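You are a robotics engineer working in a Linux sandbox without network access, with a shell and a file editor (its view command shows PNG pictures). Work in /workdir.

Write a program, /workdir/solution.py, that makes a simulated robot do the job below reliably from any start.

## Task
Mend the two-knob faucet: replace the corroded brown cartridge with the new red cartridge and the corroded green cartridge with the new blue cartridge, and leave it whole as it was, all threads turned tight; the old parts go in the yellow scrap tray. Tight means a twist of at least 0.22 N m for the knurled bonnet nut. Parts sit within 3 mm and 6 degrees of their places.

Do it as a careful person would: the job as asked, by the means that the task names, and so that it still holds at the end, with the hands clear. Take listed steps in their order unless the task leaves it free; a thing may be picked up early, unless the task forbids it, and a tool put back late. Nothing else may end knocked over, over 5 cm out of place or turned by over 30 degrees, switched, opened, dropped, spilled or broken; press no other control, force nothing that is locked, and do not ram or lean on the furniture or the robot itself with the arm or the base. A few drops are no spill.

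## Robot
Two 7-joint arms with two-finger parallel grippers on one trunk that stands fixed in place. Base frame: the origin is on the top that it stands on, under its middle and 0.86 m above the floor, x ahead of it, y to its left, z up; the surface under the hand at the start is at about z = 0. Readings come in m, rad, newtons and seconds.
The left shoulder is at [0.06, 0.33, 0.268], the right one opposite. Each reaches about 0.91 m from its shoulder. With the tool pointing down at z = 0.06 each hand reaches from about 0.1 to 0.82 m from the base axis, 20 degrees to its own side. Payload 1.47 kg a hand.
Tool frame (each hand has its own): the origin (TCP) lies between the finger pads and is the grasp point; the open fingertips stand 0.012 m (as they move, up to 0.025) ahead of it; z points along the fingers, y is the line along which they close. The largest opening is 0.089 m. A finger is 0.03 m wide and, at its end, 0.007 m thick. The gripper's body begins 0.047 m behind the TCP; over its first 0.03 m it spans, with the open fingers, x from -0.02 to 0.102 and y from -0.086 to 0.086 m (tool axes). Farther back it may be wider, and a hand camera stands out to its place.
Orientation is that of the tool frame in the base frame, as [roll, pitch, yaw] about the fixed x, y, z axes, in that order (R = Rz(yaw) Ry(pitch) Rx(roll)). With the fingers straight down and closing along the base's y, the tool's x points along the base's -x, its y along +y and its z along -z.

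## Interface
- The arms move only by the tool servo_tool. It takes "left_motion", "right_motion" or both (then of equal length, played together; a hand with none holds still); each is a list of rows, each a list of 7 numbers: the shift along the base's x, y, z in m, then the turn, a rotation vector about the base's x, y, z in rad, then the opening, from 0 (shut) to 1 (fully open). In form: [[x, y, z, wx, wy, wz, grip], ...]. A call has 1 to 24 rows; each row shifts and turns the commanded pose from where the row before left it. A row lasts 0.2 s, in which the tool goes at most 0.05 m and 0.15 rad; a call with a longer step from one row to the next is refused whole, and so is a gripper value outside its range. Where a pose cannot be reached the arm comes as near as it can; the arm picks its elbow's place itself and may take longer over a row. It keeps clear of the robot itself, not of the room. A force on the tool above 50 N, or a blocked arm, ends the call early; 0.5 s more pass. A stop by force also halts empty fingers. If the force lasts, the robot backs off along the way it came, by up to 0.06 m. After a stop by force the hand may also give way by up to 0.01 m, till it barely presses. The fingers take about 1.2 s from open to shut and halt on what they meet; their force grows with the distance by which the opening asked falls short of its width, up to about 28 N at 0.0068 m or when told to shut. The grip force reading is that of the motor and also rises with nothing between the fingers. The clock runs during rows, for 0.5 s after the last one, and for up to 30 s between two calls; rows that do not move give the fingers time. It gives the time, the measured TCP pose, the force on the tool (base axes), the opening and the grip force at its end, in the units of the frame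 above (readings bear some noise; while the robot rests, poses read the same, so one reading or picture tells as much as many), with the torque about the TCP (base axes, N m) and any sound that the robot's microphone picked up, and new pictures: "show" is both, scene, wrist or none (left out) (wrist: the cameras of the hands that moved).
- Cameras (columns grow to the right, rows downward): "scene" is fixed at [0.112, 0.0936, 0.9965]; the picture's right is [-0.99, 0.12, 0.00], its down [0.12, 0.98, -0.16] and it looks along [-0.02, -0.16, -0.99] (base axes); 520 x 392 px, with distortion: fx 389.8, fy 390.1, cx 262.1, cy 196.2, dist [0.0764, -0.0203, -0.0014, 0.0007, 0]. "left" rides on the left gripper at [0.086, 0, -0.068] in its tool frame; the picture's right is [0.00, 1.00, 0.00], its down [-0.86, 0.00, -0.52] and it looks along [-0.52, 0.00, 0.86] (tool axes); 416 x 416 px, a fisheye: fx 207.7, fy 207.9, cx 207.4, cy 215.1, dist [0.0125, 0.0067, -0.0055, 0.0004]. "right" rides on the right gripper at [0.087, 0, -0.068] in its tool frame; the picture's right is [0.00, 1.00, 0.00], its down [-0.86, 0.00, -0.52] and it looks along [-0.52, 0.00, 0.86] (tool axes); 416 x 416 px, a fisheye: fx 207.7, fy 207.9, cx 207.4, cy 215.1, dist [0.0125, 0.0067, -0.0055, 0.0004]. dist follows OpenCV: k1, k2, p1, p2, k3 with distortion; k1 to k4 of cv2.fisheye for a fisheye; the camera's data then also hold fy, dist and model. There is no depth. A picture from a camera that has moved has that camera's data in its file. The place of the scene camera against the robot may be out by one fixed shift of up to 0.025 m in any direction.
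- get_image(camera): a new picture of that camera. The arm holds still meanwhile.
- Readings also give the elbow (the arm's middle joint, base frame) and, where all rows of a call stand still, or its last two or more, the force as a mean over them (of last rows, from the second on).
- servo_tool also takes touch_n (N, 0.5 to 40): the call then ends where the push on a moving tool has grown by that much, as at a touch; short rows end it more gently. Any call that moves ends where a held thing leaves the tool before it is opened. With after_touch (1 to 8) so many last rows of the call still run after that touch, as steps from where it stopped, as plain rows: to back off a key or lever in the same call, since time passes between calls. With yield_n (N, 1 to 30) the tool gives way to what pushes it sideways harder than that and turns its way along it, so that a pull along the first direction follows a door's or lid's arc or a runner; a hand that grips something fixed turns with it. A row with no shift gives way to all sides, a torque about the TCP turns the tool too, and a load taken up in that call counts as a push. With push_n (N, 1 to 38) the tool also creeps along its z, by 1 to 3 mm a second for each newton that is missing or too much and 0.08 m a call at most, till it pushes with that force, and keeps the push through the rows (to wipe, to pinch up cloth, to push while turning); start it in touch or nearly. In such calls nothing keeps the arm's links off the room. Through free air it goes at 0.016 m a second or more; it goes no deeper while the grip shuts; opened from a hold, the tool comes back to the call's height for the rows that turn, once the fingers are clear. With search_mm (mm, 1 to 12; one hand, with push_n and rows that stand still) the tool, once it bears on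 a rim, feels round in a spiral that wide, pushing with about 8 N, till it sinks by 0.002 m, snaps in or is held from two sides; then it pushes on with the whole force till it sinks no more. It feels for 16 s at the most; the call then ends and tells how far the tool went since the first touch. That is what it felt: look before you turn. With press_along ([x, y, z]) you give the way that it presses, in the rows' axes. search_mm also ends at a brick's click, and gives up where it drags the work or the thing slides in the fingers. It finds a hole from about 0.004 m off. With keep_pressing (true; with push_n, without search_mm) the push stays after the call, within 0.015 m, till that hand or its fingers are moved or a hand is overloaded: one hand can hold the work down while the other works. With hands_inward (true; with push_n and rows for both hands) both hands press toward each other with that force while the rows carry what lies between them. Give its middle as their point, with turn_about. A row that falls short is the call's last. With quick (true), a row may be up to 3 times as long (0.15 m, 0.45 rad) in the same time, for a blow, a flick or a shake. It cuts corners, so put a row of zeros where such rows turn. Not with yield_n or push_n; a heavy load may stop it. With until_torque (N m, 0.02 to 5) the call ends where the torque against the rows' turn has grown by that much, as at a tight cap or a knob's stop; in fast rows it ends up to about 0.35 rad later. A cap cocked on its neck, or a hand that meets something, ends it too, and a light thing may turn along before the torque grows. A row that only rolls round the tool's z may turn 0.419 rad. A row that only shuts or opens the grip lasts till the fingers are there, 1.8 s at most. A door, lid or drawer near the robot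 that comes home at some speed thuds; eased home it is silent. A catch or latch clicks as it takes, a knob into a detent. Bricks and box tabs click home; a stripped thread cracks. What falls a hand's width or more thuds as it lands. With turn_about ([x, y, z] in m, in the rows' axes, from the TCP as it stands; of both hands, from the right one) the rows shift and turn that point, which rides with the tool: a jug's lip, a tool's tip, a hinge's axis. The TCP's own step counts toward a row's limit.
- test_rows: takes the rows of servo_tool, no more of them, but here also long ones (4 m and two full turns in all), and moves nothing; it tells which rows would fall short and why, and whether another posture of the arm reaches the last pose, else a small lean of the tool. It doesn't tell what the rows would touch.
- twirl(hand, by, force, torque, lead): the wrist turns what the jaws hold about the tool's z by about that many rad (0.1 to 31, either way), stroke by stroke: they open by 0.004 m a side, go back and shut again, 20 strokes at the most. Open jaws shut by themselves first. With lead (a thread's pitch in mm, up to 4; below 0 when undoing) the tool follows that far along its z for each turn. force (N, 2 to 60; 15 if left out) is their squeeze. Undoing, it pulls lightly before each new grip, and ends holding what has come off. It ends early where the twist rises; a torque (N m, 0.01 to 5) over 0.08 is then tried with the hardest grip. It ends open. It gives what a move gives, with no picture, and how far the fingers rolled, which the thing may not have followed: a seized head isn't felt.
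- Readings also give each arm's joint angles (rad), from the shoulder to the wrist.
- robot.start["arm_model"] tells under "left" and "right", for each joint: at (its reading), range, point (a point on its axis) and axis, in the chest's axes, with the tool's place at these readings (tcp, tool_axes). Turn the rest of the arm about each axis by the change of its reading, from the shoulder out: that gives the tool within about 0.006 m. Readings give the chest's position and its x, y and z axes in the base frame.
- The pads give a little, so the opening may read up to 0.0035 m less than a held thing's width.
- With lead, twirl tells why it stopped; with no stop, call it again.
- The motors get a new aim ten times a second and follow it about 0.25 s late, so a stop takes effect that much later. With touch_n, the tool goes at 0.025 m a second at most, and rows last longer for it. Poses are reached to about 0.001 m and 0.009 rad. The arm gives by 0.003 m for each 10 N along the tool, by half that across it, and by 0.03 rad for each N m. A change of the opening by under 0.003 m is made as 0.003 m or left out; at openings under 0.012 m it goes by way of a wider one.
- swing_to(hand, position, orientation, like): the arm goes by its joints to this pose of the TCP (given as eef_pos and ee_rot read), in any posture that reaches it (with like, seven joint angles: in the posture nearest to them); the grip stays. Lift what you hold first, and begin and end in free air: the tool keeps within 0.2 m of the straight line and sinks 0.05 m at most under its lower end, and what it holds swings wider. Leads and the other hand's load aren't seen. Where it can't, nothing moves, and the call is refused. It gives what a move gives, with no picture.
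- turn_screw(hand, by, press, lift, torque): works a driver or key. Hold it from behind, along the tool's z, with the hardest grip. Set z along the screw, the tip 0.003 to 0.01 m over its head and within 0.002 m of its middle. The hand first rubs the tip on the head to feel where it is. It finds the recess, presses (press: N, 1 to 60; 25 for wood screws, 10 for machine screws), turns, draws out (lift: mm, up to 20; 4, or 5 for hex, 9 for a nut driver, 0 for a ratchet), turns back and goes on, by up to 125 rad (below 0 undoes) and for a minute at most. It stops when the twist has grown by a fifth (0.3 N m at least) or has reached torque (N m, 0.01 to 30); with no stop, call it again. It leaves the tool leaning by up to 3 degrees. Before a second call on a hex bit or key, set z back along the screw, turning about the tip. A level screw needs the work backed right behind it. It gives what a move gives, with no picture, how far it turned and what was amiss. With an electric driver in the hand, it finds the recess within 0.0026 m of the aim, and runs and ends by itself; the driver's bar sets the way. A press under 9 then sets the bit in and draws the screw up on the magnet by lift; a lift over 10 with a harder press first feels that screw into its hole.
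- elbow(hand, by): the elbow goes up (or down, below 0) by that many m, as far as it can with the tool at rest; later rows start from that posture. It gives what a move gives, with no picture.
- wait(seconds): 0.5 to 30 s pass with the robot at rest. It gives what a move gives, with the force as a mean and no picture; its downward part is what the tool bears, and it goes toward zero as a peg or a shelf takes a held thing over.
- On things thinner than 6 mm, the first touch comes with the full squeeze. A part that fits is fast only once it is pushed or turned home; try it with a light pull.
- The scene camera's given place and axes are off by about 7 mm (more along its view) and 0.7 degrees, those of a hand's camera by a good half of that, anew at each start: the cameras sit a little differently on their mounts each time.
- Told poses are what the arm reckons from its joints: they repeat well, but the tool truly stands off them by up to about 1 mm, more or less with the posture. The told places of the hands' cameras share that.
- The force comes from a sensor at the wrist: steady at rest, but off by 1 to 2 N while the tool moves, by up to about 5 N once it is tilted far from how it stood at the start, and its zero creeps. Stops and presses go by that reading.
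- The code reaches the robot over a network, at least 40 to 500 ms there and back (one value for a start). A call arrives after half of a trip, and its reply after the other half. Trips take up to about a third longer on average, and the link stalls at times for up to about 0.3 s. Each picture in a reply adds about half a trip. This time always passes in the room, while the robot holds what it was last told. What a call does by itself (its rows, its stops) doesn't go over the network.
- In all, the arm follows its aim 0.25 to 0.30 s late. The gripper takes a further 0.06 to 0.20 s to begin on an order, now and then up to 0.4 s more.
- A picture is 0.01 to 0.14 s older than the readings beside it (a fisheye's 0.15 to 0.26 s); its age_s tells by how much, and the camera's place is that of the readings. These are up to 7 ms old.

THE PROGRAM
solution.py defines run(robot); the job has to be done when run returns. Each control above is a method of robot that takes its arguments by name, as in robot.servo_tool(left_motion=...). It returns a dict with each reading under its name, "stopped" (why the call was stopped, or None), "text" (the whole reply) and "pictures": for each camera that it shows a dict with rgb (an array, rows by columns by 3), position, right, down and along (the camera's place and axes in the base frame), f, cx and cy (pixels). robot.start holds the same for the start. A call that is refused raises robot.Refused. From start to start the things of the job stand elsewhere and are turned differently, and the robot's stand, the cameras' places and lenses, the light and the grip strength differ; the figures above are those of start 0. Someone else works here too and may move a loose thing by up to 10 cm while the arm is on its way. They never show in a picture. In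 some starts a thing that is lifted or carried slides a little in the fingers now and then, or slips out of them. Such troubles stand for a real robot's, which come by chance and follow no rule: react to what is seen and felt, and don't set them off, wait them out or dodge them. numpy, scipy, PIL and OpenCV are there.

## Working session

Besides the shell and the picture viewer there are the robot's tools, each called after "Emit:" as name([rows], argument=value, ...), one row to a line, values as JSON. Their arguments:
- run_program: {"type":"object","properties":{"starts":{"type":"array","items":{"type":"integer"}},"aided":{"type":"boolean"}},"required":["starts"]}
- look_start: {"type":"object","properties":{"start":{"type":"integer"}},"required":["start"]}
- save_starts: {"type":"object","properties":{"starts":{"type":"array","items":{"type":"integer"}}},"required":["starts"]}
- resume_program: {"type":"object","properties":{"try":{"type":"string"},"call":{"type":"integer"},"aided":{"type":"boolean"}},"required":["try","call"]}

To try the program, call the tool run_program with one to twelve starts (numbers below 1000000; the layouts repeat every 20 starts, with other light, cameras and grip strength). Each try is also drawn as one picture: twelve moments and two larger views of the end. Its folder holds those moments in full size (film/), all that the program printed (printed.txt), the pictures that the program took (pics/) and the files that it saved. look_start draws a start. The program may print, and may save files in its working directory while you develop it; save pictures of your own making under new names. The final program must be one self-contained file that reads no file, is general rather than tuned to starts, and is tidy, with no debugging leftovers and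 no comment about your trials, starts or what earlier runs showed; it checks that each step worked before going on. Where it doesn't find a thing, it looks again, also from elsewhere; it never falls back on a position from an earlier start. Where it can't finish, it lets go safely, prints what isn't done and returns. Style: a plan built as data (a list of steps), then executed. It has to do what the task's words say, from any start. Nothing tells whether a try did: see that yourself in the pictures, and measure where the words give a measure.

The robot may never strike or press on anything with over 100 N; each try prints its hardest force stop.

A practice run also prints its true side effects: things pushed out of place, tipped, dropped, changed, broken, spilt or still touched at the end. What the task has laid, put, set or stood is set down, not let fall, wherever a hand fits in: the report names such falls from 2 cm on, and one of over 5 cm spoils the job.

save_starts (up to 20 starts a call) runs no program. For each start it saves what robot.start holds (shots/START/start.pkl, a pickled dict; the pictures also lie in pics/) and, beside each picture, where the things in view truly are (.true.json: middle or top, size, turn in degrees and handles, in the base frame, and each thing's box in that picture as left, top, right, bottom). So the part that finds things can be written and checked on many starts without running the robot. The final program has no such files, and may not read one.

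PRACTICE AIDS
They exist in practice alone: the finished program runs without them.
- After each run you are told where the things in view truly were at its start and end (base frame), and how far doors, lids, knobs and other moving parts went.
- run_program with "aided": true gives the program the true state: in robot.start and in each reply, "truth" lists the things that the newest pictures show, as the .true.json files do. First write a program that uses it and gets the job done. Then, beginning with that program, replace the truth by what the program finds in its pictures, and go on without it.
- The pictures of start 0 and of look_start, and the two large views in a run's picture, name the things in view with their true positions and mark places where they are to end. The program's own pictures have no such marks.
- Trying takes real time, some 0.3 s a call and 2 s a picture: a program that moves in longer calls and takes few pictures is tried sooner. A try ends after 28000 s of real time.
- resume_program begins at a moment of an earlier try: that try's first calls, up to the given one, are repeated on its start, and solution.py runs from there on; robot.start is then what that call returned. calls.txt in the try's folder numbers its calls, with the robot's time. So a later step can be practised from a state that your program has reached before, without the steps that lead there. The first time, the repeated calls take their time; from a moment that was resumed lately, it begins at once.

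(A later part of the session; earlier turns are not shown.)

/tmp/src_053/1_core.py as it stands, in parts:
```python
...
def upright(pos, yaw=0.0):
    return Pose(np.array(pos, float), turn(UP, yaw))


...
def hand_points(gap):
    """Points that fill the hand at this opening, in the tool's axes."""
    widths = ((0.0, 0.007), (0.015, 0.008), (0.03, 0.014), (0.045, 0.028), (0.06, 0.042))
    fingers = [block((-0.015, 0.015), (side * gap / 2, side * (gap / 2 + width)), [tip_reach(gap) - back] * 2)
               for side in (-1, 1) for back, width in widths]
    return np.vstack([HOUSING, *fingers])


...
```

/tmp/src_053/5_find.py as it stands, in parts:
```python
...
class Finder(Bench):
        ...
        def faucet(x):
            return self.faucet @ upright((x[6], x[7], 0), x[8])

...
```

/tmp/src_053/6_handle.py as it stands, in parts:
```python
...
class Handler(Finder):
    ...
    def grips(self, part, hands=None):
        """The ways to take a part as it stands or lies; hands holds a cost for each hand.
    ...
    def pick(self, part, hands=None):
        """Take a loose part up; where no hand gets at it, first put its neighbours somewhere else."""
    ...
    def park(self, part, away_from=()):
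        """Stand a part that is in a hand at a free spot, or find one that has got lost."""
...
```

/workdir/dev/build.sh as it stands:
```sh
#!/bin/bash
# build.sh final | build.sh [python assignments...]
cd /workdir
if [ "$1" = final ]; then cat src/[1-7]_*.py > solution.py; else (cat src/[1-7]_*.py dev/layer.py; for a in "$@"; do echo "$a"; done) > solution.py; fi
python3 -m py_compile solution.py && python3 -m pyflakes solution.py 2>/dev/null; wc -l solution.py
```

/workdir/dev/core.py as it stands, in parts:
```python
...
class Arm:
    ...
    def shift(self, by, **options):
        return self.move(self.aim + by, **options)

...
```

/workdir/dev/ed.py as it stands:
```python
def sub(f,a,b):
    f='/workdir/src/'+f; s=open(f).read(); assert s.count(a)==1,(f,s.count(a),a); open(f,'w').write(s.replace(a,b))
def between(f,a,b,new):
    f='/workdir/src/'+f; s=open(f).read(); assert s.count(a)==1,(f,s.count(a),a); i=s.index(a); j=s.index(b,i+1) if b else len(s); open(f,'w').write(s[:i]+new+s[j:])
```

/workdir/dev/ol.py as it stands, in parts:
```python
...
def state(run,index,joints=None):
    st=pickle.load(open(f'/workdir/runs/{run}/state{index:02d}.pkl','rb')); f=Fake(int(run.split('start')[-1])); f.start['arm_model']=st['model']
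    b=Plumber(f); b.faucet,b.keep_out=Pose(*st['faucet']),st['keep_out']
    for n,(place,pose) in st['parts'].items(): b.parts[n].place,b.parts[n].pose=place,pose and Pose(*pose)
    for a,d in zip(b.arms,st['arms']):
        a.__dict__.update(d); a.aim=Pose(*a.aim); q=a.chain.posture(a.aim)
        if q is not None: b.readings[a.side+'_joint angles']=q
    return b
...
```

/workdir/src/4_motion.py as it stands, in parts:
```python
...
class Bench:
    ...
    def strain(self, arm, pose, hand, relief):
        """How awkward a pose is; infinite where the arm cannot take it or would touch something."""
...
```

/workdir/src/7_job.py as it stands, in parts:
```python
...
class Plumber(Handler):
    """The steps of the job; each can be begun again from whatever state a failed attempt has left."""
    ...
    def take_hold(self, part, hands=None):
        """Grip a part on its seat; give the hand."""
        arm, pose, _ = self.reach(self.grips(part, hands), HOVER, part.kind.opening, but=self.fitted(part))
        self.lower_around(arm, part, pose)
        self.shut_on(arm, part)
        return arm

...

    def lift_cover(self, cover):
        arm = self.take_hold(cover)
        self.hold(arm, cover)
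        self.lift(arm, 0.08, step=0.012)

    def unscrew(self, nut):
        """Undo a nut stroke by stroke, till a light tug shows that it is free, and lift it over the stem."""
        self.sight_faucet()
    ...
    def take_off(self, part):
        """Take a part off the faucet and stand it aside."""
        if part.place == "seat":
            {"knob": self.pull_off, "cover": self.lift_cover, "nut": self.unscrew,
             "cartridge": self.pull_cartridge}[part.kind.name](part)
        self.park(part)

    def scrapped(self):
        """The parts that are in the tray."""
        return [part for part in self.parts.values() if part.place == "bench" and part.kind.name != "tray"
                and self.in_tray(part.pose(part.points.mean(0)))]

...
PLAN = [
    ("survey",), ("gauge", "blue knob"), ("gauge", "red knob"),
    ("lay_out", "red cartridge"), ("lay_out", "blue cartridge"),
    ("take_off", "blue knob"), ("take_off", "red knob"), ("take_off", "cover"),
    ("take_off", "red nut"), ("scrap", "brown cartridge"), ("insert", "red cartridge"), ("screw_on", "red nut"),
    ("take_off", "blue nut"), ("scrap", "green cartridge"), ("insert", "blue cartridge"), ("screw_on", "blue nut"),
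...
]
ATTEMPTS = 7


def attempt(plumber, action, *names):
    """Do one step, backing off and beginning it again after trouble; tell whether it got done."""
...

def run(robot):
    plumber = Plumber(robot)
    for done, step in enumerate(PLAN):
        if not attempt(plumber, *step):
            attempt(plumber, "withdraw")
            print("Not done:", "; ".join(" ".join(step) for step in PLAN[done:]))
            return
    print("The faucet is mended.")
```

View /workdir/dev/m.png

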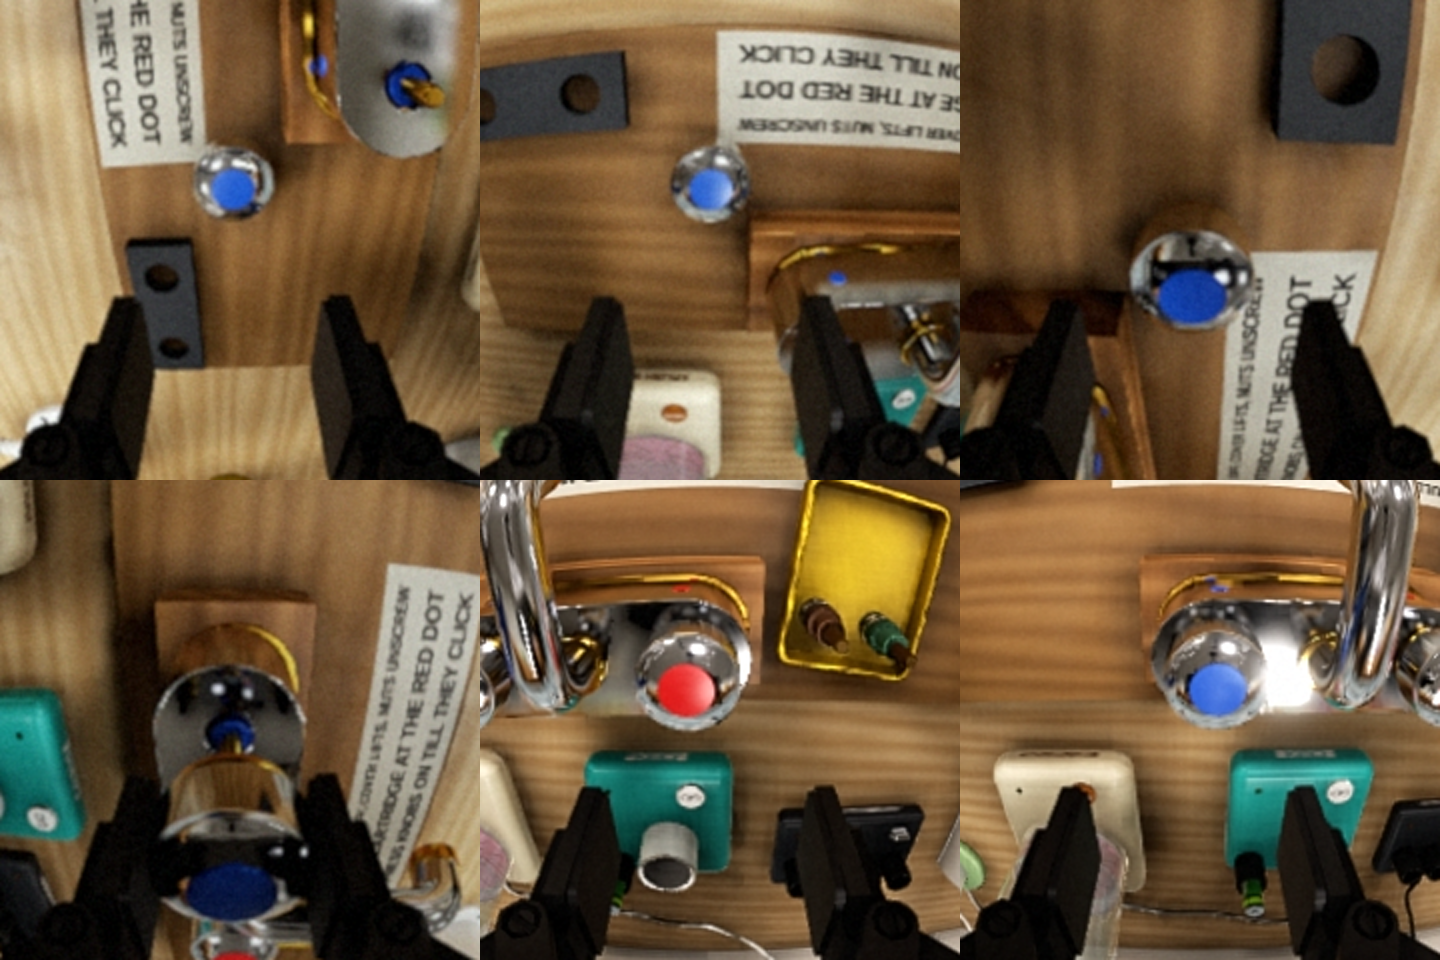

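```bash
cd /workdir; cat > /tmp/b.py <<'E'
exec(open('/workdir/dev/ol.py').read())
b=state('056_start129',17)
P=b.parts; k=P['red knob']
print({n:(p.place,p.pose and np.round(p.pose.pos,3)) for n,p in P.items()})
def best(opts,gap,relief):
    hand=hand_points(gap); out=math.inf
    for o in sorted(opts,key=lambda o:o.cost):
        if o.cost>=out: break
        out=min(out,o.cost+b.strain(o.arm,o.pose,hand,relief))
    return out
relief=b.relief([k,P['tray']])
for x in np.arange(0.09,-0.17,-0.015):
    row=''
    for y in np.arange(0.135,-0.001,-0.015):
        k.pose=b.faucet@upright((x,y,0.012))
        if abs(x)<0.0565 and y<0.107: row+='   #'; continue
        c=min(best(b.grips(k),g,relief) for g in (0.056,0.048))
        row+='   X' if c==math.inf else '%4.0f'%c
    print('%6.3f'%x,row,flush=True)
E
time python3 /tmp/b.py
```

```text
{'cover': ('seat', array([0.336, 0.023, 0.044])), 'tray': ('bench', array([0.345, 0.23 , 0.012])), 'red knob': ('bench', array([0.232, 0.139, 0.012])), 'red nut': ('seat', array([0.336, 0.074, 0.066])), 'brown cartridge': ('bench', array([0.365, 0.205, 0.016])), 'red cartridge': ('seat', array([0.336, 0.074, 0.052])), 'blue knob': ('bench', array([ 0.339, -0.149,  0.012])), 'blue nut': ('seat', array([ 0.336, -0.028,  0.066])), 'green cartridge': ('bench', array([0.365, 0.258, 0.016])), 'blue cartridge': ('seat', array([ 0.336, -0.028,  0.052]))}
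 0.090    X   X   X   X   X   X   X   X   X   X
 0.075    6   6   6   X   X   X   X   X   X   X
 0.060    2   2   5   X   X   X   X   X   X   X
 0.045    0   0   #   #   #   #   #   #   #   #
 0.030    0   0   #   #   #   #   #   #   #   #
 0.015    0   0   #   #   #   #   #   #   #   #
 0.000    0   0   #   #   #   #   #   #   #   #
-0.015    1   0   #   #   #   #   #   #   #   #
-0.030    1   1   #   #   #   #   #   #   #   #
-0.045    1   1   #   #   #   #   #   #   #   #
-0.060    1   1   3   4   X   X   X   X   X   X
-0.075    1   1   2   3  11  24   X   X   X   X
-0.090    1   1   2   3   3   4   X  24  23   X
-0.105    2   1   1   2   1   1  11  12  11  11
-0.120    5   2   1   1   1   1   4  11  11   X
-0.135    5   4   2   1   1   2   2   4  12  11
-0.150    8   4   4   1   1   1   2   3   4   4
-0.165    8   5   4   2   1   1   1   2   2   3
real	0m5.955s
user	0m5.710s
sys	0m0.141s
```

```bash
cd /workdir; cp -r src /tmp/src_056; python3 - <<'E'
exec(open('/workdir/dev/ed.py').read())
sub('7_job.py','''    def lift_cover(self, cover):
        arm = self.take_hold(cover)
''','''    def lift_cover(self, cover):
        """Lift the cover over the stems, once no knob is in its way."""
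        for knob in (self.parts["blue knob"], self.parts["red knob"]):
            if knob.place == "seat":
                self.take_off(knob)
        arm = self.take_hold(cover)
''')
sub('7_job.py','''    def scrapped(self):
''','''    def shift(self, part):
        """Stand a loose part at a free spot, out of the cover's way."""
        if part.place != "hand":
            self.pick(part)
        self.park(part)

    def scrapped(self):
''')
sub('7_job.py','''ATTEMPTS = 7
''','''# What to do before one more go at a step that has failed: the fitted cover may hem a loose knob in, or hide it.
DETOURS = {
    ("fit_knob", "red knob"): [("take_off", "cover"), ("shift", "red knob"), ("fit_cover", "cover")],
    ("fit_knob", "blue knob"): [("take_off", "cover"), ("shift", "blue knob"), ("fit_cover", "cover"),
                                ("fit_knob", "red knob")],
}
ATTEMPTS = 7
''')
between('7_job.py','def run(robot):',None,'''def run(robot):
    plumber, steps, detours = Plumber(robot), list(PLAN), dict(DETOURS)
    while steps:
        if attempt(plumber, *steps[0]):
            del steps[0]
        elif steps[0] in detours:
            steps[:0] = detours.pop(steps[0])
        else:
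            attempt(plumber, "withdraw")
            print("Not done:", "; ".join(map(" ".join, steps)))
            return
    print("The faucet is mended.")
''')
E
tail -50 src/7_job.py; grep -n "=====" runs/056_start129/log.txt | tail -3; sed -n 1,3p runs/056_start129/calls.txt; grep -n "t 1490\|1490\." runs/056_start129/calls.txt | head; wc -l runs/056_start129/calls.txt
```

```text
            self.rest(arm)


PLAN = [
    ("survey",), ("gauge", "blue knob"), ("gauge", "red knob"),
    ("lay_out", "red cartridge"), ("lay_out", "blue cartridge"),
    ("take_off", "blue knob"), ("take_off", "red knob"), ("take_off", "cover"),
    ("take_off", "red nut"), ("scrap", "brown cartridge"), ("insert", "red cartridge"), ("screw_on", "red nut"),
    ("take_off", "blue nut"), ("scrap", "green cartridge"), ("insert", "blue cartridge"), ("screw_on", "blue nut"),
    ("fit_cover", "cover"), ("fit_knob", "red knob"), ("fit_knob", "blue knob"),
    ("sight_faucet",), ("check_scrap", "brown cartridge"), ("check_scrap", "green cartridge"), ("withdraw",),
]
# What to do before one more go at a step that has failed: the fitted cover may hem a loose knob in, or hide it.
DETOURS = {
    ("fit_knob", "red knob"): [("take_off", "cover"), ("shift", "red knob"), ("fit_cover", "cover")],
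    ("fit_knob", "blue knob"): [("take_off", "cover"), ("shift", "blue knob"), ("fit_cover", "cover"),
                                ("fit_knob", "red knob")],
}
ATTEMPTS = 7


def attempt(plumber, action, *names):
    """Do one step, backing off and beginning it again after trouble; tell whether it got done."""
    parts = [plumber.parts[name] for name in names]
    for _ in range(ATTEMPTS):
        try:
            plumber.free_hands(keep=parts)
            getattr(plumber, action)(*parts)
            return True
        except (Trouble, plumber.robot.Refused) as trouble:
            print(f"{action} {' '.join(names)}: {trouble}")
            with suppress(Trouble, plumber.robot.Refused):
                plumber.back_off()
                if isinstance(trouble, Bump):
                    plumber.look_round()
    return False


def run(robot):
    plumber, steps, detours = Plumber(robot), list(PLAN), dict(DETOURS)
    while steps:
        if attempt(plumber, *steps[0]):
            del steps[0]
        elif steps[0] in detours:
            steps[:0] = detours.pop(steps[0])
        else:
            attempt(plumber, "withdraw")
            print("Not done:", "; ".join(map(" ".join, steps)))
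            return
    print("The faucet is mended.")
878:===== ('fit_cover', 'cover') calls 1015 t 1443.8 real 06:16:11
920:===== ('fit_knob', 'red knob') calls 1050 t 1490.5 real 06:17:14
1051:===== ('withdraw',) calls 1108 t 1570.0 real 06:18:42
1 1.1 s servo_tool
2 2.1 s servo_tool
3 4.4 s swing_to
1050:1050 1490.5 s servo_tool
1112 runs/056_start129/calls.txt
```

```bash
cd /workdir; dev/build.sh "RESUME='/workdir/runs/056_start129/state17.pkl'"
```

```text
2045 solution.py
```

Emit:
resume_program(try="056_start129", call=1050, aided=true)

```text
start 129: the program ran to its end; ended at 1854 s after 256 calls; force stops 0; side effects: none; picture: runs/057_start129/film.png
truly, at the start (base frame, m): new red cartridge middle [0.21, 0.012, 0.042], turned 24.0 degrees; new blue cartridge middle [0.155, -0.059, 0.01], turned -94.0 degrees; chrome spout cover middle [0.301, 0.02, 0.096], turned -90.0 degrees; red faucet knob middle [0.335, 0.071, 0.106], turned -90.0 degrees; blue faucet knob middle [0.335, -0.031, 0.106], turned -90.0 degrees; scrap top [0.345, 0.228, 0.016], turned -90.0 degrees; brush washer key middle [0.46, -0.12, 0.038], slid to -0.0 (shut 0.0, open 0.003); faucet body middle [0.335, 0.02, 0.045], turned -90.0 degrees; brush washer middle [0.513, -0.14, 0.073], turned -90.0 degrees; yellow scrap tray middle [0.345, 0.228, 0.023], turned -90.0 degrees; rechargeable battery middle [0.536, 0.004, 0.058], turned 0.0 degrees; faucet repair board middle [0.295, 0.02, 0.02], turned -90.0 degrees; shaker cradle middle [0.505, 0.048, 0.049], turned to -0.0 degrees (shut 0.0, open 8.0); shaker start key middle [0.46, 0.065, 0.035], slid to -0.0 (shut 0.0, open 0.003); polish shaker middle [0.498, 0.04, 0.03], turned -90.0 degrees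; gel nail swatch middle [0.272, 0.36, 0.004], turned 0.0 degrees
truly, at the end (base frame, m): chrome spout cover middle [0.302, 0.023, 0.096], turned -90.0 degrees; red faucet knob middle [0.336, 0.072, 0.106], turned -93.0 degrees; blue faucet knob middle [0.337, -0.03, 0.106], turned -91.0 degrees; corroded brown cartridge middle [0.365, 0.204, 0.046], turned -88.0 degrees; corroded green cartridge middle [0.366, 0.257, 0.046], turned -60.0 degrees; scrap top [0.346, 0.229, 0.016], turned -90.0 degrees; filling jug middle [0.307, 0.679, 0.063], turned 100.0 degrees; beaker middle [0.26, -0.47, 0.043], turned 0.0 degrees; gel nail swatch middle [0.272, 0.48, 0.004], turned 0.0 degrees; flosser wand middle [0.471, -0.49, 0.126], turned -90.0 degrees; gel nail swatch middle [0.272, 0.42, 0.004], turned 0.0 degrees; wax warmer dial middle [0.458, 0.64, 0.034], turned to 0.0 degrees (shut 0.0, open 200.0); nail lamp timer key middle [0.498, 0.438, 0.086], slid to -0.0 (shut 0.0, open 0.003); gel nail swatch middle [0.272, 0.36, 0.004], turned 0.0 degrees; flosser switch middle [0.492, -0.435, 0.038], turned to -0.0 degrees (shut 0.0, open 50.0); wax warmer middle [0.547, 0.64, 0.057], turned -90.0 degrees
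truly, parts that move: brush washer key slides from 0 (shut) to 3 (open) mm: -0 at the start, -0 to -0 on the way, -0 at the end; shaker cradle turns from 0 (shut) to 8 (open) degrees: -0 at the start, -0 to -0 on the way, -0 at the end; shaker start key slides from 0 (shut) to 3 (open) mm: -0 at the start, -0 to -0 on the way, -0 at the end; nail lamp timer key slides from 0 (shut) to 3 (open) mm: -0 at the start, -0 to -0 on the way, -0 at the end; flosser switch turns from 0 (shut) to 50 (open) degrees: -0 at the start, -0 to -0 on the way, -0 at the end; wax warmer dial turns from 0 (shut) to 200 (open) degrees: 0 at the start, 0 to 0 on the way, 0 at the end; wax warmer lid turns from 0 (shut) to 105 (open) degrees: -0 at the start, -0 to -0 on the way, -0 at the end; charger switch turns from 0 (shut) to 50 (open) degrees: -0 at the start, -0 to -0 on the way, -0 at the end
fit_knob red knob: no hand gets at the red knob
fit_knob red knob: no hand gets at the red knob
fit_knob red knob: no hand gets at the red knob
fit_knob red knob: no hand gets at the red knob
fit_knob red knob: no hand gets at the red knob
fit_knob red knob: no hand gets at the red knob
fit_knob red knob: no hand gets at the red knob
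The faucet is mended.
```

```bash
cd /workdir; dev/L 057_start129 | grep -v "^ *#" | grep -v "^ *view" | grep -n "=====\|confirm\|press\|locate\|set_down" | cut -c1-170 | tail -50
```

```text
1:===== ('fit_knob', 'red knob') calls 1050 t 1490.5 real 07:05:26
10:        > confirm left red knob
11:        < confirm (False, 'q -0.60', '[0.232 0.139 0.028] tilt 0 ERR [-22.1 78.4 0.] tt 0 ty -92.0')
12:        > locate red knob
17:        < locate [0.254 0.062 0.028] tilt 0 ERR [-0.3 1.1 -0.] tt 0 ty -92.0
95:===== ('take_off', 'cover') calls 1099 t 1559.7 real 07:06:25
100:    > set_down left 
101:    > confirm left cover
102:    < confirm (True, 'q 0.65', '[0.12 0.094 0.052] tilt 0 ERR [-0.3 1.8 -0.] tt 0 ty -90.0')
103:===== ('shift', 'red knob') calls 1116 t 1591.6 real 07:06:56
106:    > confirm left red knob
107:    < confirm (True, 'q 0.53', '[0.253 0.062 0.028] tilt 0 ERR [-0.5 0.9 -0.] tt 0 ty -92.0')
110:  > set_down left 
111:  > confirm left red knob
112:  < confirm (True, 'q 0.55', '[0.231 -0.058 0.028] tilt 0 ERR [-0.6 0.3 0.] tt 0 ty -92.0')
113:===== ('fit_cover', 'cover') calls 1137 t 1620.4 real 07:07:21
124:        > confirm left cover
125:        < confirm (True, 'q 0.62', '[0.121 0.093 0.052] tilt 0 ERR [1.5 0.8 -0.] tt 0 ty -90.0')
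129:===== ('fit_knob', 'red knob') calls 1171 t 1668.4 real 07:08:03
138:        > confirm left red knob
139:        < confirm (True, 'q 0.57', '[0.231 -0.056 0.028] tilt 0 ERR [-0.6 1.9 0.] tt 0 ty -92.0')
143:  > press red knob
144:  < press (0.0003, True)
145:===== ('fit_knob', 'blue knob') calls 1224 t 1743.2 real 07:09:34
154:        > confirm left blue knob
155:        < confirm (True, 'q 0.67', '[0.339 -0.146 0.028] tilt 0 ERR [0.1 2.4 0.] tt 0 ty -90.0')
159:  > press blue knob
160:  < press (0.0004, True)
161:===== ('sight_faucet',) calls 1278 t 1820.4 real 07:11:00
164:===== ('check_scrap', 'brown cartridge') calls 1288 t 1832.2 real 07:11:11
165:> confirm left tray
166:< confirm (True, 'q 0.69', '[0.345 0.229 0.023] tilt 0 ERR [-1.4 0.4 0.] tt 0 ty -90.0')
167:> confirm left brown cartridge
168:< confirm (True, 'q 0.59', '[0.365 0.204 0.046] tilt 0 ERR [0.1 0.3 -0.] tt 0 ty -88.0')
172:===== ('check_scrap', 'green cartridge') calls 1295 t 1840.1 real 07:11:20
173:> confirm left tray
174:< confirm (True, 'q 0.64', '[0.345 0.229 0.023] tilt 0 ERR [-0.6 0.4 0.] tt 0 ty -90.0')
175:> confirm left green cartridge
176:< confirm (True, 'q 0.66', '[0.365 0.258 0.046] tilt 0 ERR [-0.9 0.5 -0.] tt 0 ty -60.0')
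180:===== ('withdraw',) calls 1302 t 1847.2 real 07:11:28
```

View /workdir/runs/057_start129/film.png

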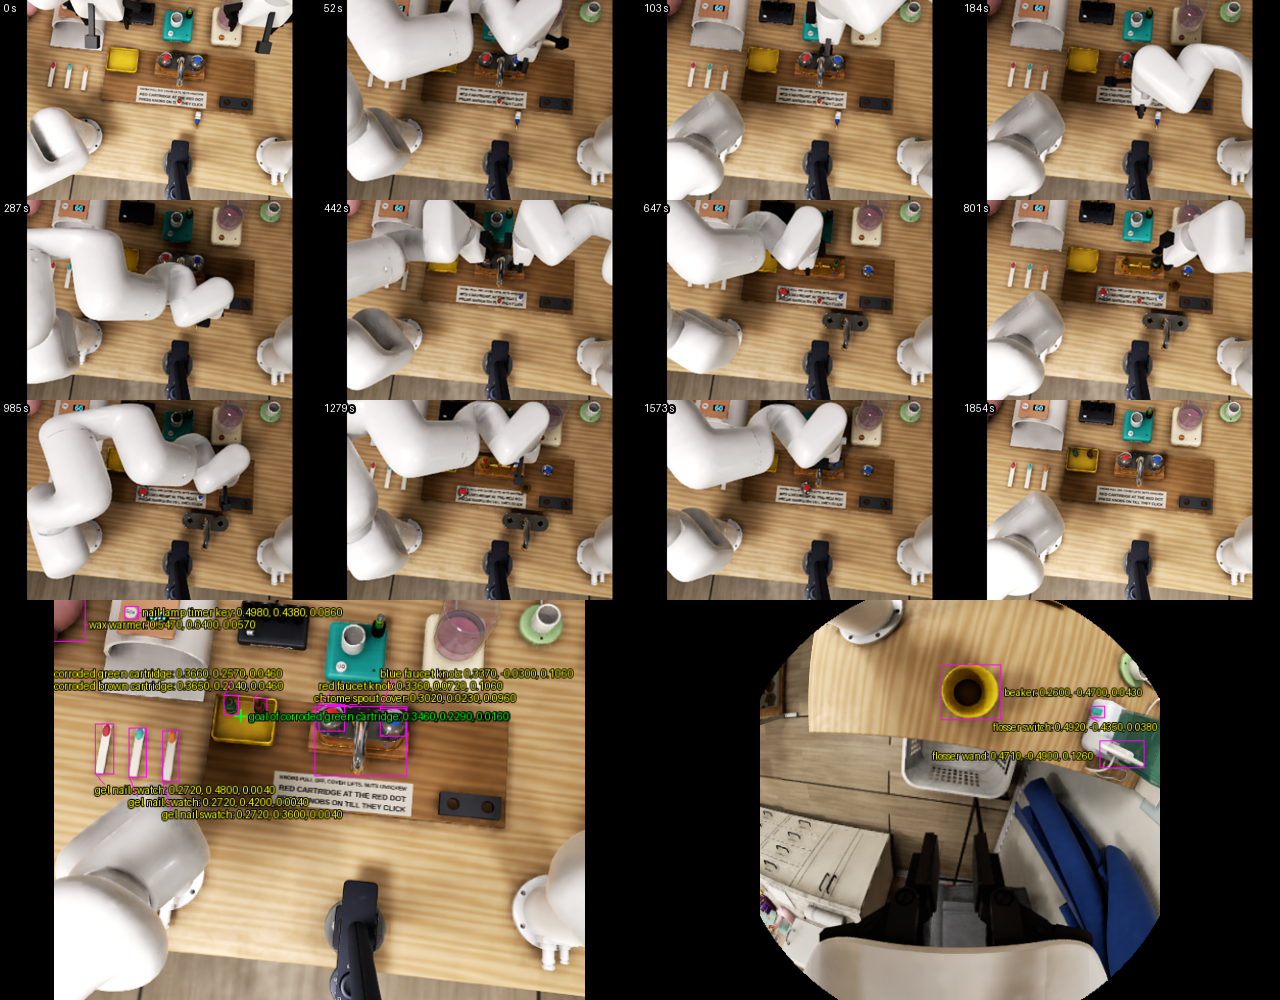

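```bash
cd /workdir; dev/build.sh "RESUME='/workdir/runs/056_start129/state17.pkl'" "STEPS=[('fit_knob','red knob'),*DETOURS['fit_knob','blue knob'],('fit_knob','blue knob'),('withdraw',)]"
```

```text
2046 solution.py
```

Emit:
resume_program(try="056_start129", call=1050, aided=true)

```text
start 129: the program ran to its end; ended at 2114 s after 441 calls; force stops 0; side effects: none; picture: runs/058_start129/film.png
truly, at the start (base frame, m): new red cartridge middle [0.21, 0.012, 0.042], turned 24.0 degrees; new blue cartridge middle [0.155, -0.059, 0.01], turned -94.0 degrees; chrome spout cover middle [0.301, 0.02, 0.096], turned -90.0 degrees; red faucet knob middle [0.335, 0.071, 0.106], turned -90.0 degrees; blue faucet knob middle [0.335, -0.031, 0.106], turned -90.0 degrees; scrap top [0.345, 0.228, 0.016], turned -90.0 degrees; brush washer key middle [0.46, -0.12, 0.038], slid to -0.0 (shut 0.0, open 0.003); faucet body middle [0.335, 0.02, 0.045], turned -90.0 degrees; brush washer middle [0.513, -0.14, 0.073], turned -90.0 degrees; yellow scrap tray middle [0.345, 0.228, 0.023], turned -90.0 degrees; rechargeable battery middle [0.536, 0.004, 0.058], turned 0.0 degrees; faucet repair board middle [0.295, 0.02, 0.02], turned -90.0 degrees; shaker cradle middle [0.505, 0.048, 0.049], turned to -0.0 degrees (shut 0.0, open 8.0); shaker start key middle [0.46, 0.065, 0.035], slid to -0.0 (shut 0.0, open 0.003); polish shaker middle [0.498, 0.04, 0.03], turned -90.0 degrees; gel nail swatch middle [0.272, 0.36, 0.004], turned 0.0 degrees
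truly, at the end (base frame, m): new blue cartridge middle [0.337, -0.029, 0.082], turned 134.0 degrees; chrome spout cover middle [0.302, 0.023, 0.096], turned -90.0 degrees; red faucet knob middle [0.336, 0.073, 0.106], turned -91.0 degrees; blue faucet knob middle [0.336, -0.029, 0.106], turned -90.0 degrees; corroded brown cartridge middle [0.366, 0.204, 0.046], turned -88.0 degrees; corroded green cartridge middle [0.366, 0.258, 0.046], turned -60.0 degrees; scrap top [0.346, 0.23, 0.016], turned -90.0 degrees; filling jug middle [0.307, 0.679, 0.063], turned 100.0 degrees; beaker middle [0.26, -0.47, 0.043], turned 0.0 degrees; gel nail swatch middle [0.272, 0.48, 0.004], turned 0.0 degrees; flosser wand middle [0.471, -0.49, 0.126], turned -90.0 degrees; gel nail swatch middle [0.272, 0.42, 0.004], turned 0.0 degrees; wax warmer dial middle [0.458, 0.64, 0.034], turned to 0.0 degrees (shut 0.0, open 200.0); nail lamp timer key middle [0.498, 0.438, 0.086], slid to -0.0 (shut 0.0, open 0.003); gel nail swatch middle [0.272, 0.36, 0.004], turned 0.0 degrees; flosser switch middle [0.492, -0.435, 0.038], turned to -0.0 degrees (shut 0.0, open 50.0)
truly, parts that move: brush washer key slides from 0 (shut) to 3 (open) mm: -0 at the start, -0 to -0 on the way, -0 at the end; shaker cradle turns from 0 (shut) to 8 (open) degrees: -0 at the start, -0 to -0 on the way, -0 at the end; shaker start key slides from 0 (shut) to 3 (open) mm: -0 at the start, -0 to -0 on the way, -0 at the end; charger switch turns from 0 (shut) to 50 (open) degrees: -0 at the start, -0 to -0 on the way, -0 at the end; nail lamp timer key slides from 0 (shut) to 3 (open) mm: -0 at the start, -0 to -0 on the way, -0 at the end; flosser switch turns from 0 (shut) to 50 (open) degrees: -0 at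 the start, -0 to -0 on the way, -0 at the end; wax warmer dial turns from 0 (shut) to 200 (open) degrees: 0 at the start, 0 to 0 on the way, 0 at the end; wax warmer lid turns from 0 (shut) to 105 (open) degrees: -0 at the start, -0 to -0 on the way, -0 at the end
fit_knob red knob: no hand gets at the red knob
fit_knob red knob: no hand gets at the red knob
fit_knob red knob: no hand gets at the red knob
fit_knob red knob: no hand gets at the red knob
fit_knob red knob: no hand gets at the red knob
fit_knob red knob: no hand gets at the red knob
fit_knob red knob: no hand gets at the red knob
The faucet is mended.
```

```bash
cd /workdir; grep "=====\|< press" runs/058_start129/log.txt | cut -c1-90; dev/build.sh final; cp solution.py /tmp/final_059.py; cp -r src /tmp/src_058; awk 'length>120' solution.py | wc -l; grep -n -i "pickle\|open(\|truth\b\|start [0-9]\|trial\|debug\|earlier run\|TODO" solution.py; python3 - <<'E'
import ast,re,collections
s=open('/workdir/solution.py').read(); t=ast.parse(s)
names=[n.name for n in ast.walk(t) if isinstance(n,(ast.FunctionDef,ast.ClassDef))]
names+=[x.id for n in t.body if isinstance(n,ast.Assign) for tg in n.targets for x in ast.walk(tg) if isinstance(x,ast.Name)]
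print([n for n in set(names) if len(re.findall(r'\b'+n+r'\b',s))<2])
E
grep -n "print(" solution.py; cat src/2_view.py
```

```text
===== ('fit_knob', 'red knob') calls 1050 t 1490.5 real 07:19:23
===== ('take_off', 'cover') calls 1108 t 1568.7 real 07:20:24
===== ('shift', 'red knob') calls 1129 t 1606.9 real 07:20:57
===== ('fit_cover', 'cover') calls 1151 t 1636.2 real 07:21:23
===== ('fit_knob', 'red knob') calls 1185 t 1684.2 real 07:22:11
  < press (0.0002, True)
===== ('take_off', 'cover') calls 1235 t 1749.4 real 07:23:27
===== ('shift', 'blue knob') calls 1329 t 1887.6 real 07:26:04
===== ('fit_cover', 'cover') calls 1349 t 1916.0 real 07:26:28
===== ('fit_knob', 'red knob') calls 1382 t 1959.7 real 07:27:08
  < press (0.0003, True)
===== ('fit_knob', 'blue knob') calls 1438 t 2041.6 real 07:28:39
  < press (0.0001, True)
===== ('withdraw',) calls 1487 t 2107.9 real 07:29:53
1903 solution.py
0
['__call__', '__matmul__']
1884:            print(f"{action} {' '.join(names)}: {trouble}")
1901:            print("Not done:", "; ".join(map(" ".join, steps)))
1903:    print("The faucet is mended.")


# ---------------------------------------------------------------- pictures

def ramp(value, middle, width):
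    return np.clip((value - middle) / width, -1, 1)


# From -1 (not at all) to 1 (fully), given red, green and blue as shares of the brightest of them,
# and the pixel's brightness as a share of that of its surroundings.
COLOURS = {
    "red": lambda r, g, b, lit: ramp(r - g - abs(g - b), 0.3, 0.2),
    "blue": lambda r, g, b, lit: ramp(b - np.maximum(r, g), 0.17, 0.2),
    "white": lambda r, g, b, lit: ramp(np.minimum(np.minimum(r, g), b), 0.62, 0.15).clip(-0.4),
    "stem": lambda r, g, b, lit: np.minimum(ramp(b, 0.3, -0.1), ramp(g, 0.4, 0.1)).clip(-0.4),
    "brass": lambda r, g, b, lit: np.maximum(ramp(b + 0.6 * (1 - r), 0.23, -0.07), ramp(g - b, 0.42, 0.08)),
    "yellow": lambda r, g, b, lit: np.minimum(ramp(g - b, 0.44, 0.1), ramp(g - r, -0.35, 0.06)),
    "green": lambda r, g, b, lit: np.minimum(ramp(g - r, 0.03, 0.12), ramp(g - b, 0.14, 0.08)).clip(-0.5),
    "brown": lambda r, g, b, lit: np.minimum(ramp(r - 2 * g + b, 0.06, 0.04), ramp(g - b, 0.09, 0.05)).clip(-0.5),
    "chrome": lambda r, g, b, lit: ramp(np.ptp([r, g, b], axis=0), 0.3, -0.09).clip(-0.3),
    "metal": lambda r, g, b, lit: ramp(np.ptp([r, g, b], axis=0), 0.315, -0.09),
    "dark": lambda r, g, b, lit: ramp(lit, 0.55, -0.25),
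}
# Corroded parts turn nearly black in the shade, so these fainter hues count where a pixel is darker than the rest.
MURKY = {
    "green": lambda r, g, b: np.minimum(ramp(g - r, -0.08, 0.08), ramp(g - b, 0.12, 0.08)),
    "brown": lambda r, g, b: np.minimum(ramp(r - 1.5 * g + 0.5 * b, 0.12, 0.08), ramp(g - b, 0.06, 0.05)),
}

# A convex piece of a thing: it shows its colour (weight above 0), only hides what is behind it (0),
# or is a border in which the colour must not go on (below 0). A ground lies behind all the other pieces.
Mark = namedtuple("Mark", "points colour weight ground", defaults=[False])


class View:
    """A picture from a hand's fisheye camera, whose mounting error is given in the tool's axes."""

    def __init__(self, picture, tool, error=np.zeros(6), gains=np.ones(3)):
        self.picture, self.tool, self.gains = picture, tool, gains
        self.focal, self.middle = vec(picture["f"], picture["fy"]), vec(picture["cx"], picture["cy"])
        self.bend = [*picture["dist"][::-1], 1]
        self.origin = np.array(picture["position"]) + tool @ error[:3]
        self.axes = np.array([picture["right"], picture["down"], picture["along"]]) @ spun(tool @ error[3:]).T
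        self.size = np.array(picture["rgb"].shape[1::-1])
        self.maps = {}

    def project(self, points):
        """The pixels of points."""
        local = (points - self.origin) @ self.axes.T
        off = np.hypot(local[..., 0], local[..., 1]) + 1e-9
        angle = np.minimum(np.arctan2(off, local[..., 2]), 1.5)
        return local[..., :2] * (angle * np.polyval(self.bend, angle ** 2) / off)[..., None] * self.focal + self.middle

    def on_level(self, pixel, z):
        """The point at this height, or the points at these heights, that a pixel shows."""
        plane = (pixel - self.middle) / self.focal
        off = angle = np.linalg.norm(plane) + 1e-9
        for _ in range(5):
            angle = off / np.polyval(self.bend, angle ** 2)
        ray = vec(*(plane / off * math.sin(angle)), math.cos(angle)) @ self.axes
        return self.origin + np.multiply.outer(z - self.origin[2], ray / min(ray[2], -0.05))

    def shows(self, points):
        """Whether points lie in the clear part of the picture, ahead of the fingers."""
        pixels = self.project(points)
        return (np.linalg.norm(pixels - self.middle, axis=-1) < 195) & (pixels[..., 1] < self.middle[1] + 80)

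    def sample(self, image, points):
        """The values of an image of this view where it shows the points."""
        pixels = np.clip(np.round(self.project(points)).astype(int), 0, self.size - 1)
        return image[pixels[..., 1], pixels[..., 0]]

    def shade(self, colour):
        """How much each pixel has of a colour."""
        if colour not in self.maps:
            rgb = (self.picture["rgb"] * self.gains).astype(np.float32)
            bright = rgb.max(2)
            lit = bright / (cv2.morphologyEx(bright, cv2.MORPH_CLOSE, np.ones((35, 35), np.uint8)) + 10)
            trust = 1 if colour == "dark" else np.clip((bright - 22) / 25, 0, 1)
            shares = np.moveaxis(rgb, 2, 0) / (bright + 10)
            murky = np.minimum(MURKY[colour](*shares), ramp(lit, 0.5, -0.15)) if colour in MURKY else -1
            self.maps[colour] = np.maximum(trust * COLOURS[colour](*shares, lit), murky)
        return self.maps[colour]

    def blank(self, colour, points):
        """Let a colour count for nothing within the outline of these points."""
        cv2.fillConvexPoly(self.shade(colour), cv2.convexHull(np.round(self.project(points)).astype(np.int32)), 0)

    def has(self, colour, point, reach):
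        """Whether a colour shows within this reach of a point."""
        return self.sample(self.shade(colour), point + reach * block(*[(-0.015, 0.015)] * 3) / 0.015).max() > 0.2

    def blobs(self, colour):
        """The middles and areas of the patches of a colour."""
        _, _, stats, middles = cv2.connectedComponentsWithStats((self.shade(colour) > 0.2).astype(np.uint8))
        return [(middle, area) for middle, area in zip(middles[1:], stats[1:, cv2.CC_STAT_AREA]) if area >= 6]

    def match(self, marks, pose):
        """Paint the marks at a pose, near ones first; give the pixels that bear them out, and all their pixels."""
        free = np.ones(self.size[::-1], np.float32)
        score = area = 0.0
        eye = pose.inverse()(self.origin)
        for mark in sorted(marks, key=lambda m: (m.weight < 0, m.ground, np.linalg.norm(m.points.mean(0) - eye))):
            hull = cv2.convexHull(self.project(pose(mark.points)).astype(np.float32))[:, 0]
            left, top = np.maximum(hull.min(0), 0).astype(int)
            right, bottom = np.minimum(hull.max(0) + 2, self.size).astype(int)
            if len(hull) < 3 or right <= left or bottom <= top:
                continue
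            edges = np.roll(hull, -1, 0) - hull
            edges /= np.hypot(*edges.T)[:, None] + 1e-9
            across = edges[:, 1:] * (hull[:, :1] - np.arange(left, right, dtype=np.float32))
            along = edges[:, :1] * (np.arange(top, bottom, dtype=np.float32) - hull[:, 1:])
            window = np.s_[top:bottom, left:right]
            painted = np.clip((across[:, None] + along[:, :, None]).min(0) + 0.5, 0, 1) * free[window]
            free[window] -= painted
            if mark.weight:
                shade = self.shade(mark.colour)[window]
                score += mark.weight * float((painted * (shade if mark.weight > 0 else np.maximum(shade, 0))).sum())
                area += max(mark.weight, 0) * float(painted.sum())
        return score, area

    def quality(self, marks, pose):
        """How well the picture bears out the marks at a pose, from -1 to 1."""
        score, area = self.match(marks, pose)
        return score / (area + 4)


def score(views, marks, pose):
    return sum(view.match(marks, pose)[0] for view in views)


def refine(merit, pose, pivot, shifts, turns):
    """The pose near this one, shifted along and turned about the given axes, that has the most merit."""
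    shifts, turns = np.reshape(shifts, (-1, 3)), np.reshape(turns, (-1, 3))

    def moved(x):
        spin = spun(0.06 * x[len(shifts):] @ turns)
        return Pose(pivot + spin @ (pose.pos - pivot) + 0.002 * x[:len(shifts)] @ shifts, spin @ pose.rot)

    count = len(shifts) + len(turns)
    best = minimize(lambda x: -merit(moved(x)), np.zeros(count), method="Nelder-Mead",
                    options={"initial_simplex": np.vstack([np.zeros(count), np.eye(count)]),
                             "xatol": 0.03, "fatol": 0.1, "maxfev": 60 * count})
    return moved(best.x)


def fit(views, marks, pose, shifts=(AHEAD, LEFT), turns=()):
    """The pose near this one at which the views bear out the marks best."""
    pivot = pose(np.vstack([mark.points for mark in marks]).mean(0))
    return refine(lambda pose: score(views, marks, pose), pose, pivot, shifts, turns)


class Edges:
    """The level edges round a place on which several views agree; they show a thing that mirrors its surroundings.

    The way an edge runs is kept as a complex number with twice its angle. Outlines are pairs of points.
    """
    CELL, SIZE = vec(0.002, 0.002, 0.004), np.array([220, 220, 40])

    def __init__(self, views, middle):
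        self.corner = at_height(middle - self.CELL * self.SIZE / 2, 0)
        grid = self.corner + self.CELL * np.moveaxis(np.indices(self.SIZE), 0, -1)
        total, count = np.zeros(self.SIZE, np.complex64), np.zeros(self.SIZE, np.float32)
        for view in views:
            image = np.log(view.picture["rgb"].astype(np.float32) + 20)
            pixels, shown = view.project(grid).astype(np.float32), view.shows(grid)
            for k in range(self.SIZE[2]):
                level = cv2.remap(image, pixels[:, :, k], None, cv2.INTER_LINEAR)
                slope = cv2.Sobel(level, -1, 0, 1) + 1j * cv2.Sobel(level, -1, 1, 0)
                total[:, :, k] -= shown[:, :, k] * (slope ** 2).sum(2) / ((abs(slope) ** 2).sum(2) + 0.75)
            count += shown
        self.sharp = total / np.maximum(count, 2)
        self.soft = gaussian_filter(self.sharp, (1.5, 1.5, 0.7))

    @staticmethod
    def runs(outline):
        return np.angle((outline[:, 1] - outline[:, 0]) @ (1, 1j, 0))

    def agreement(self, outline, field):
        """How well a field of edges bears out an outline, from -1 to 1."""
        found = map_coordinates(field, ((outline.mean(1) - self.corner) / self.CELL).T, order=1)
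        return float((found * np.exp(-2j * self.runs(outline))).real.mean())

    def search(self, outline, stances, count):
        """The best fits of an outline, begun from wherever one of these stances can be shifted onto edges."""
        pad, size = np.array([30, 30, 4]), (*self.SIZE[:2] // 2, 9)
        coarse = np.pad(self.soft[::2, ::2, ::2], pad[:, None])
        ways = [(coarse * np.exp(-1j * math.tau * way / 12)).real.astype(np.float32) for way in range(12)]
        best, which = np.full(size, -np.inf), np.zeros(size, int)
        for index, stance in enumerate(stances):
            cells = np.round(stance(outline).mean(1) / (2 * self.CELL)).astype(int) + pad
            votes = sum(ways[round(run / math.pi * 12) % 12][x:x + size[0], y:y + size[1], z:z + size[2]]
                        for run, (x, y, z) in zip(self.runs(stance(outline)), cells))
            which, best = np.where(votes > best, index, which), np.maximum(votes, best)
        for _ in range(count):
            x, y, z = np.unravel_index(best.argmax(), size)
            best[max(0, x - 3):x + 4, max(0, y - 3):y + 4] = -np.inf
            pose = upright(self.corner + 2 * self.CELL * (x, y, z)) @ stances[which[x, y, z]]
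            for field in (self.soft, self.sharp):
                pose = refine(lambda pose: 100 * self.agreement(pose(outline), field), pose,
                              pose(outline).mean((0, 1)), np.eye(3), np.eye(3))
            yield pose
```

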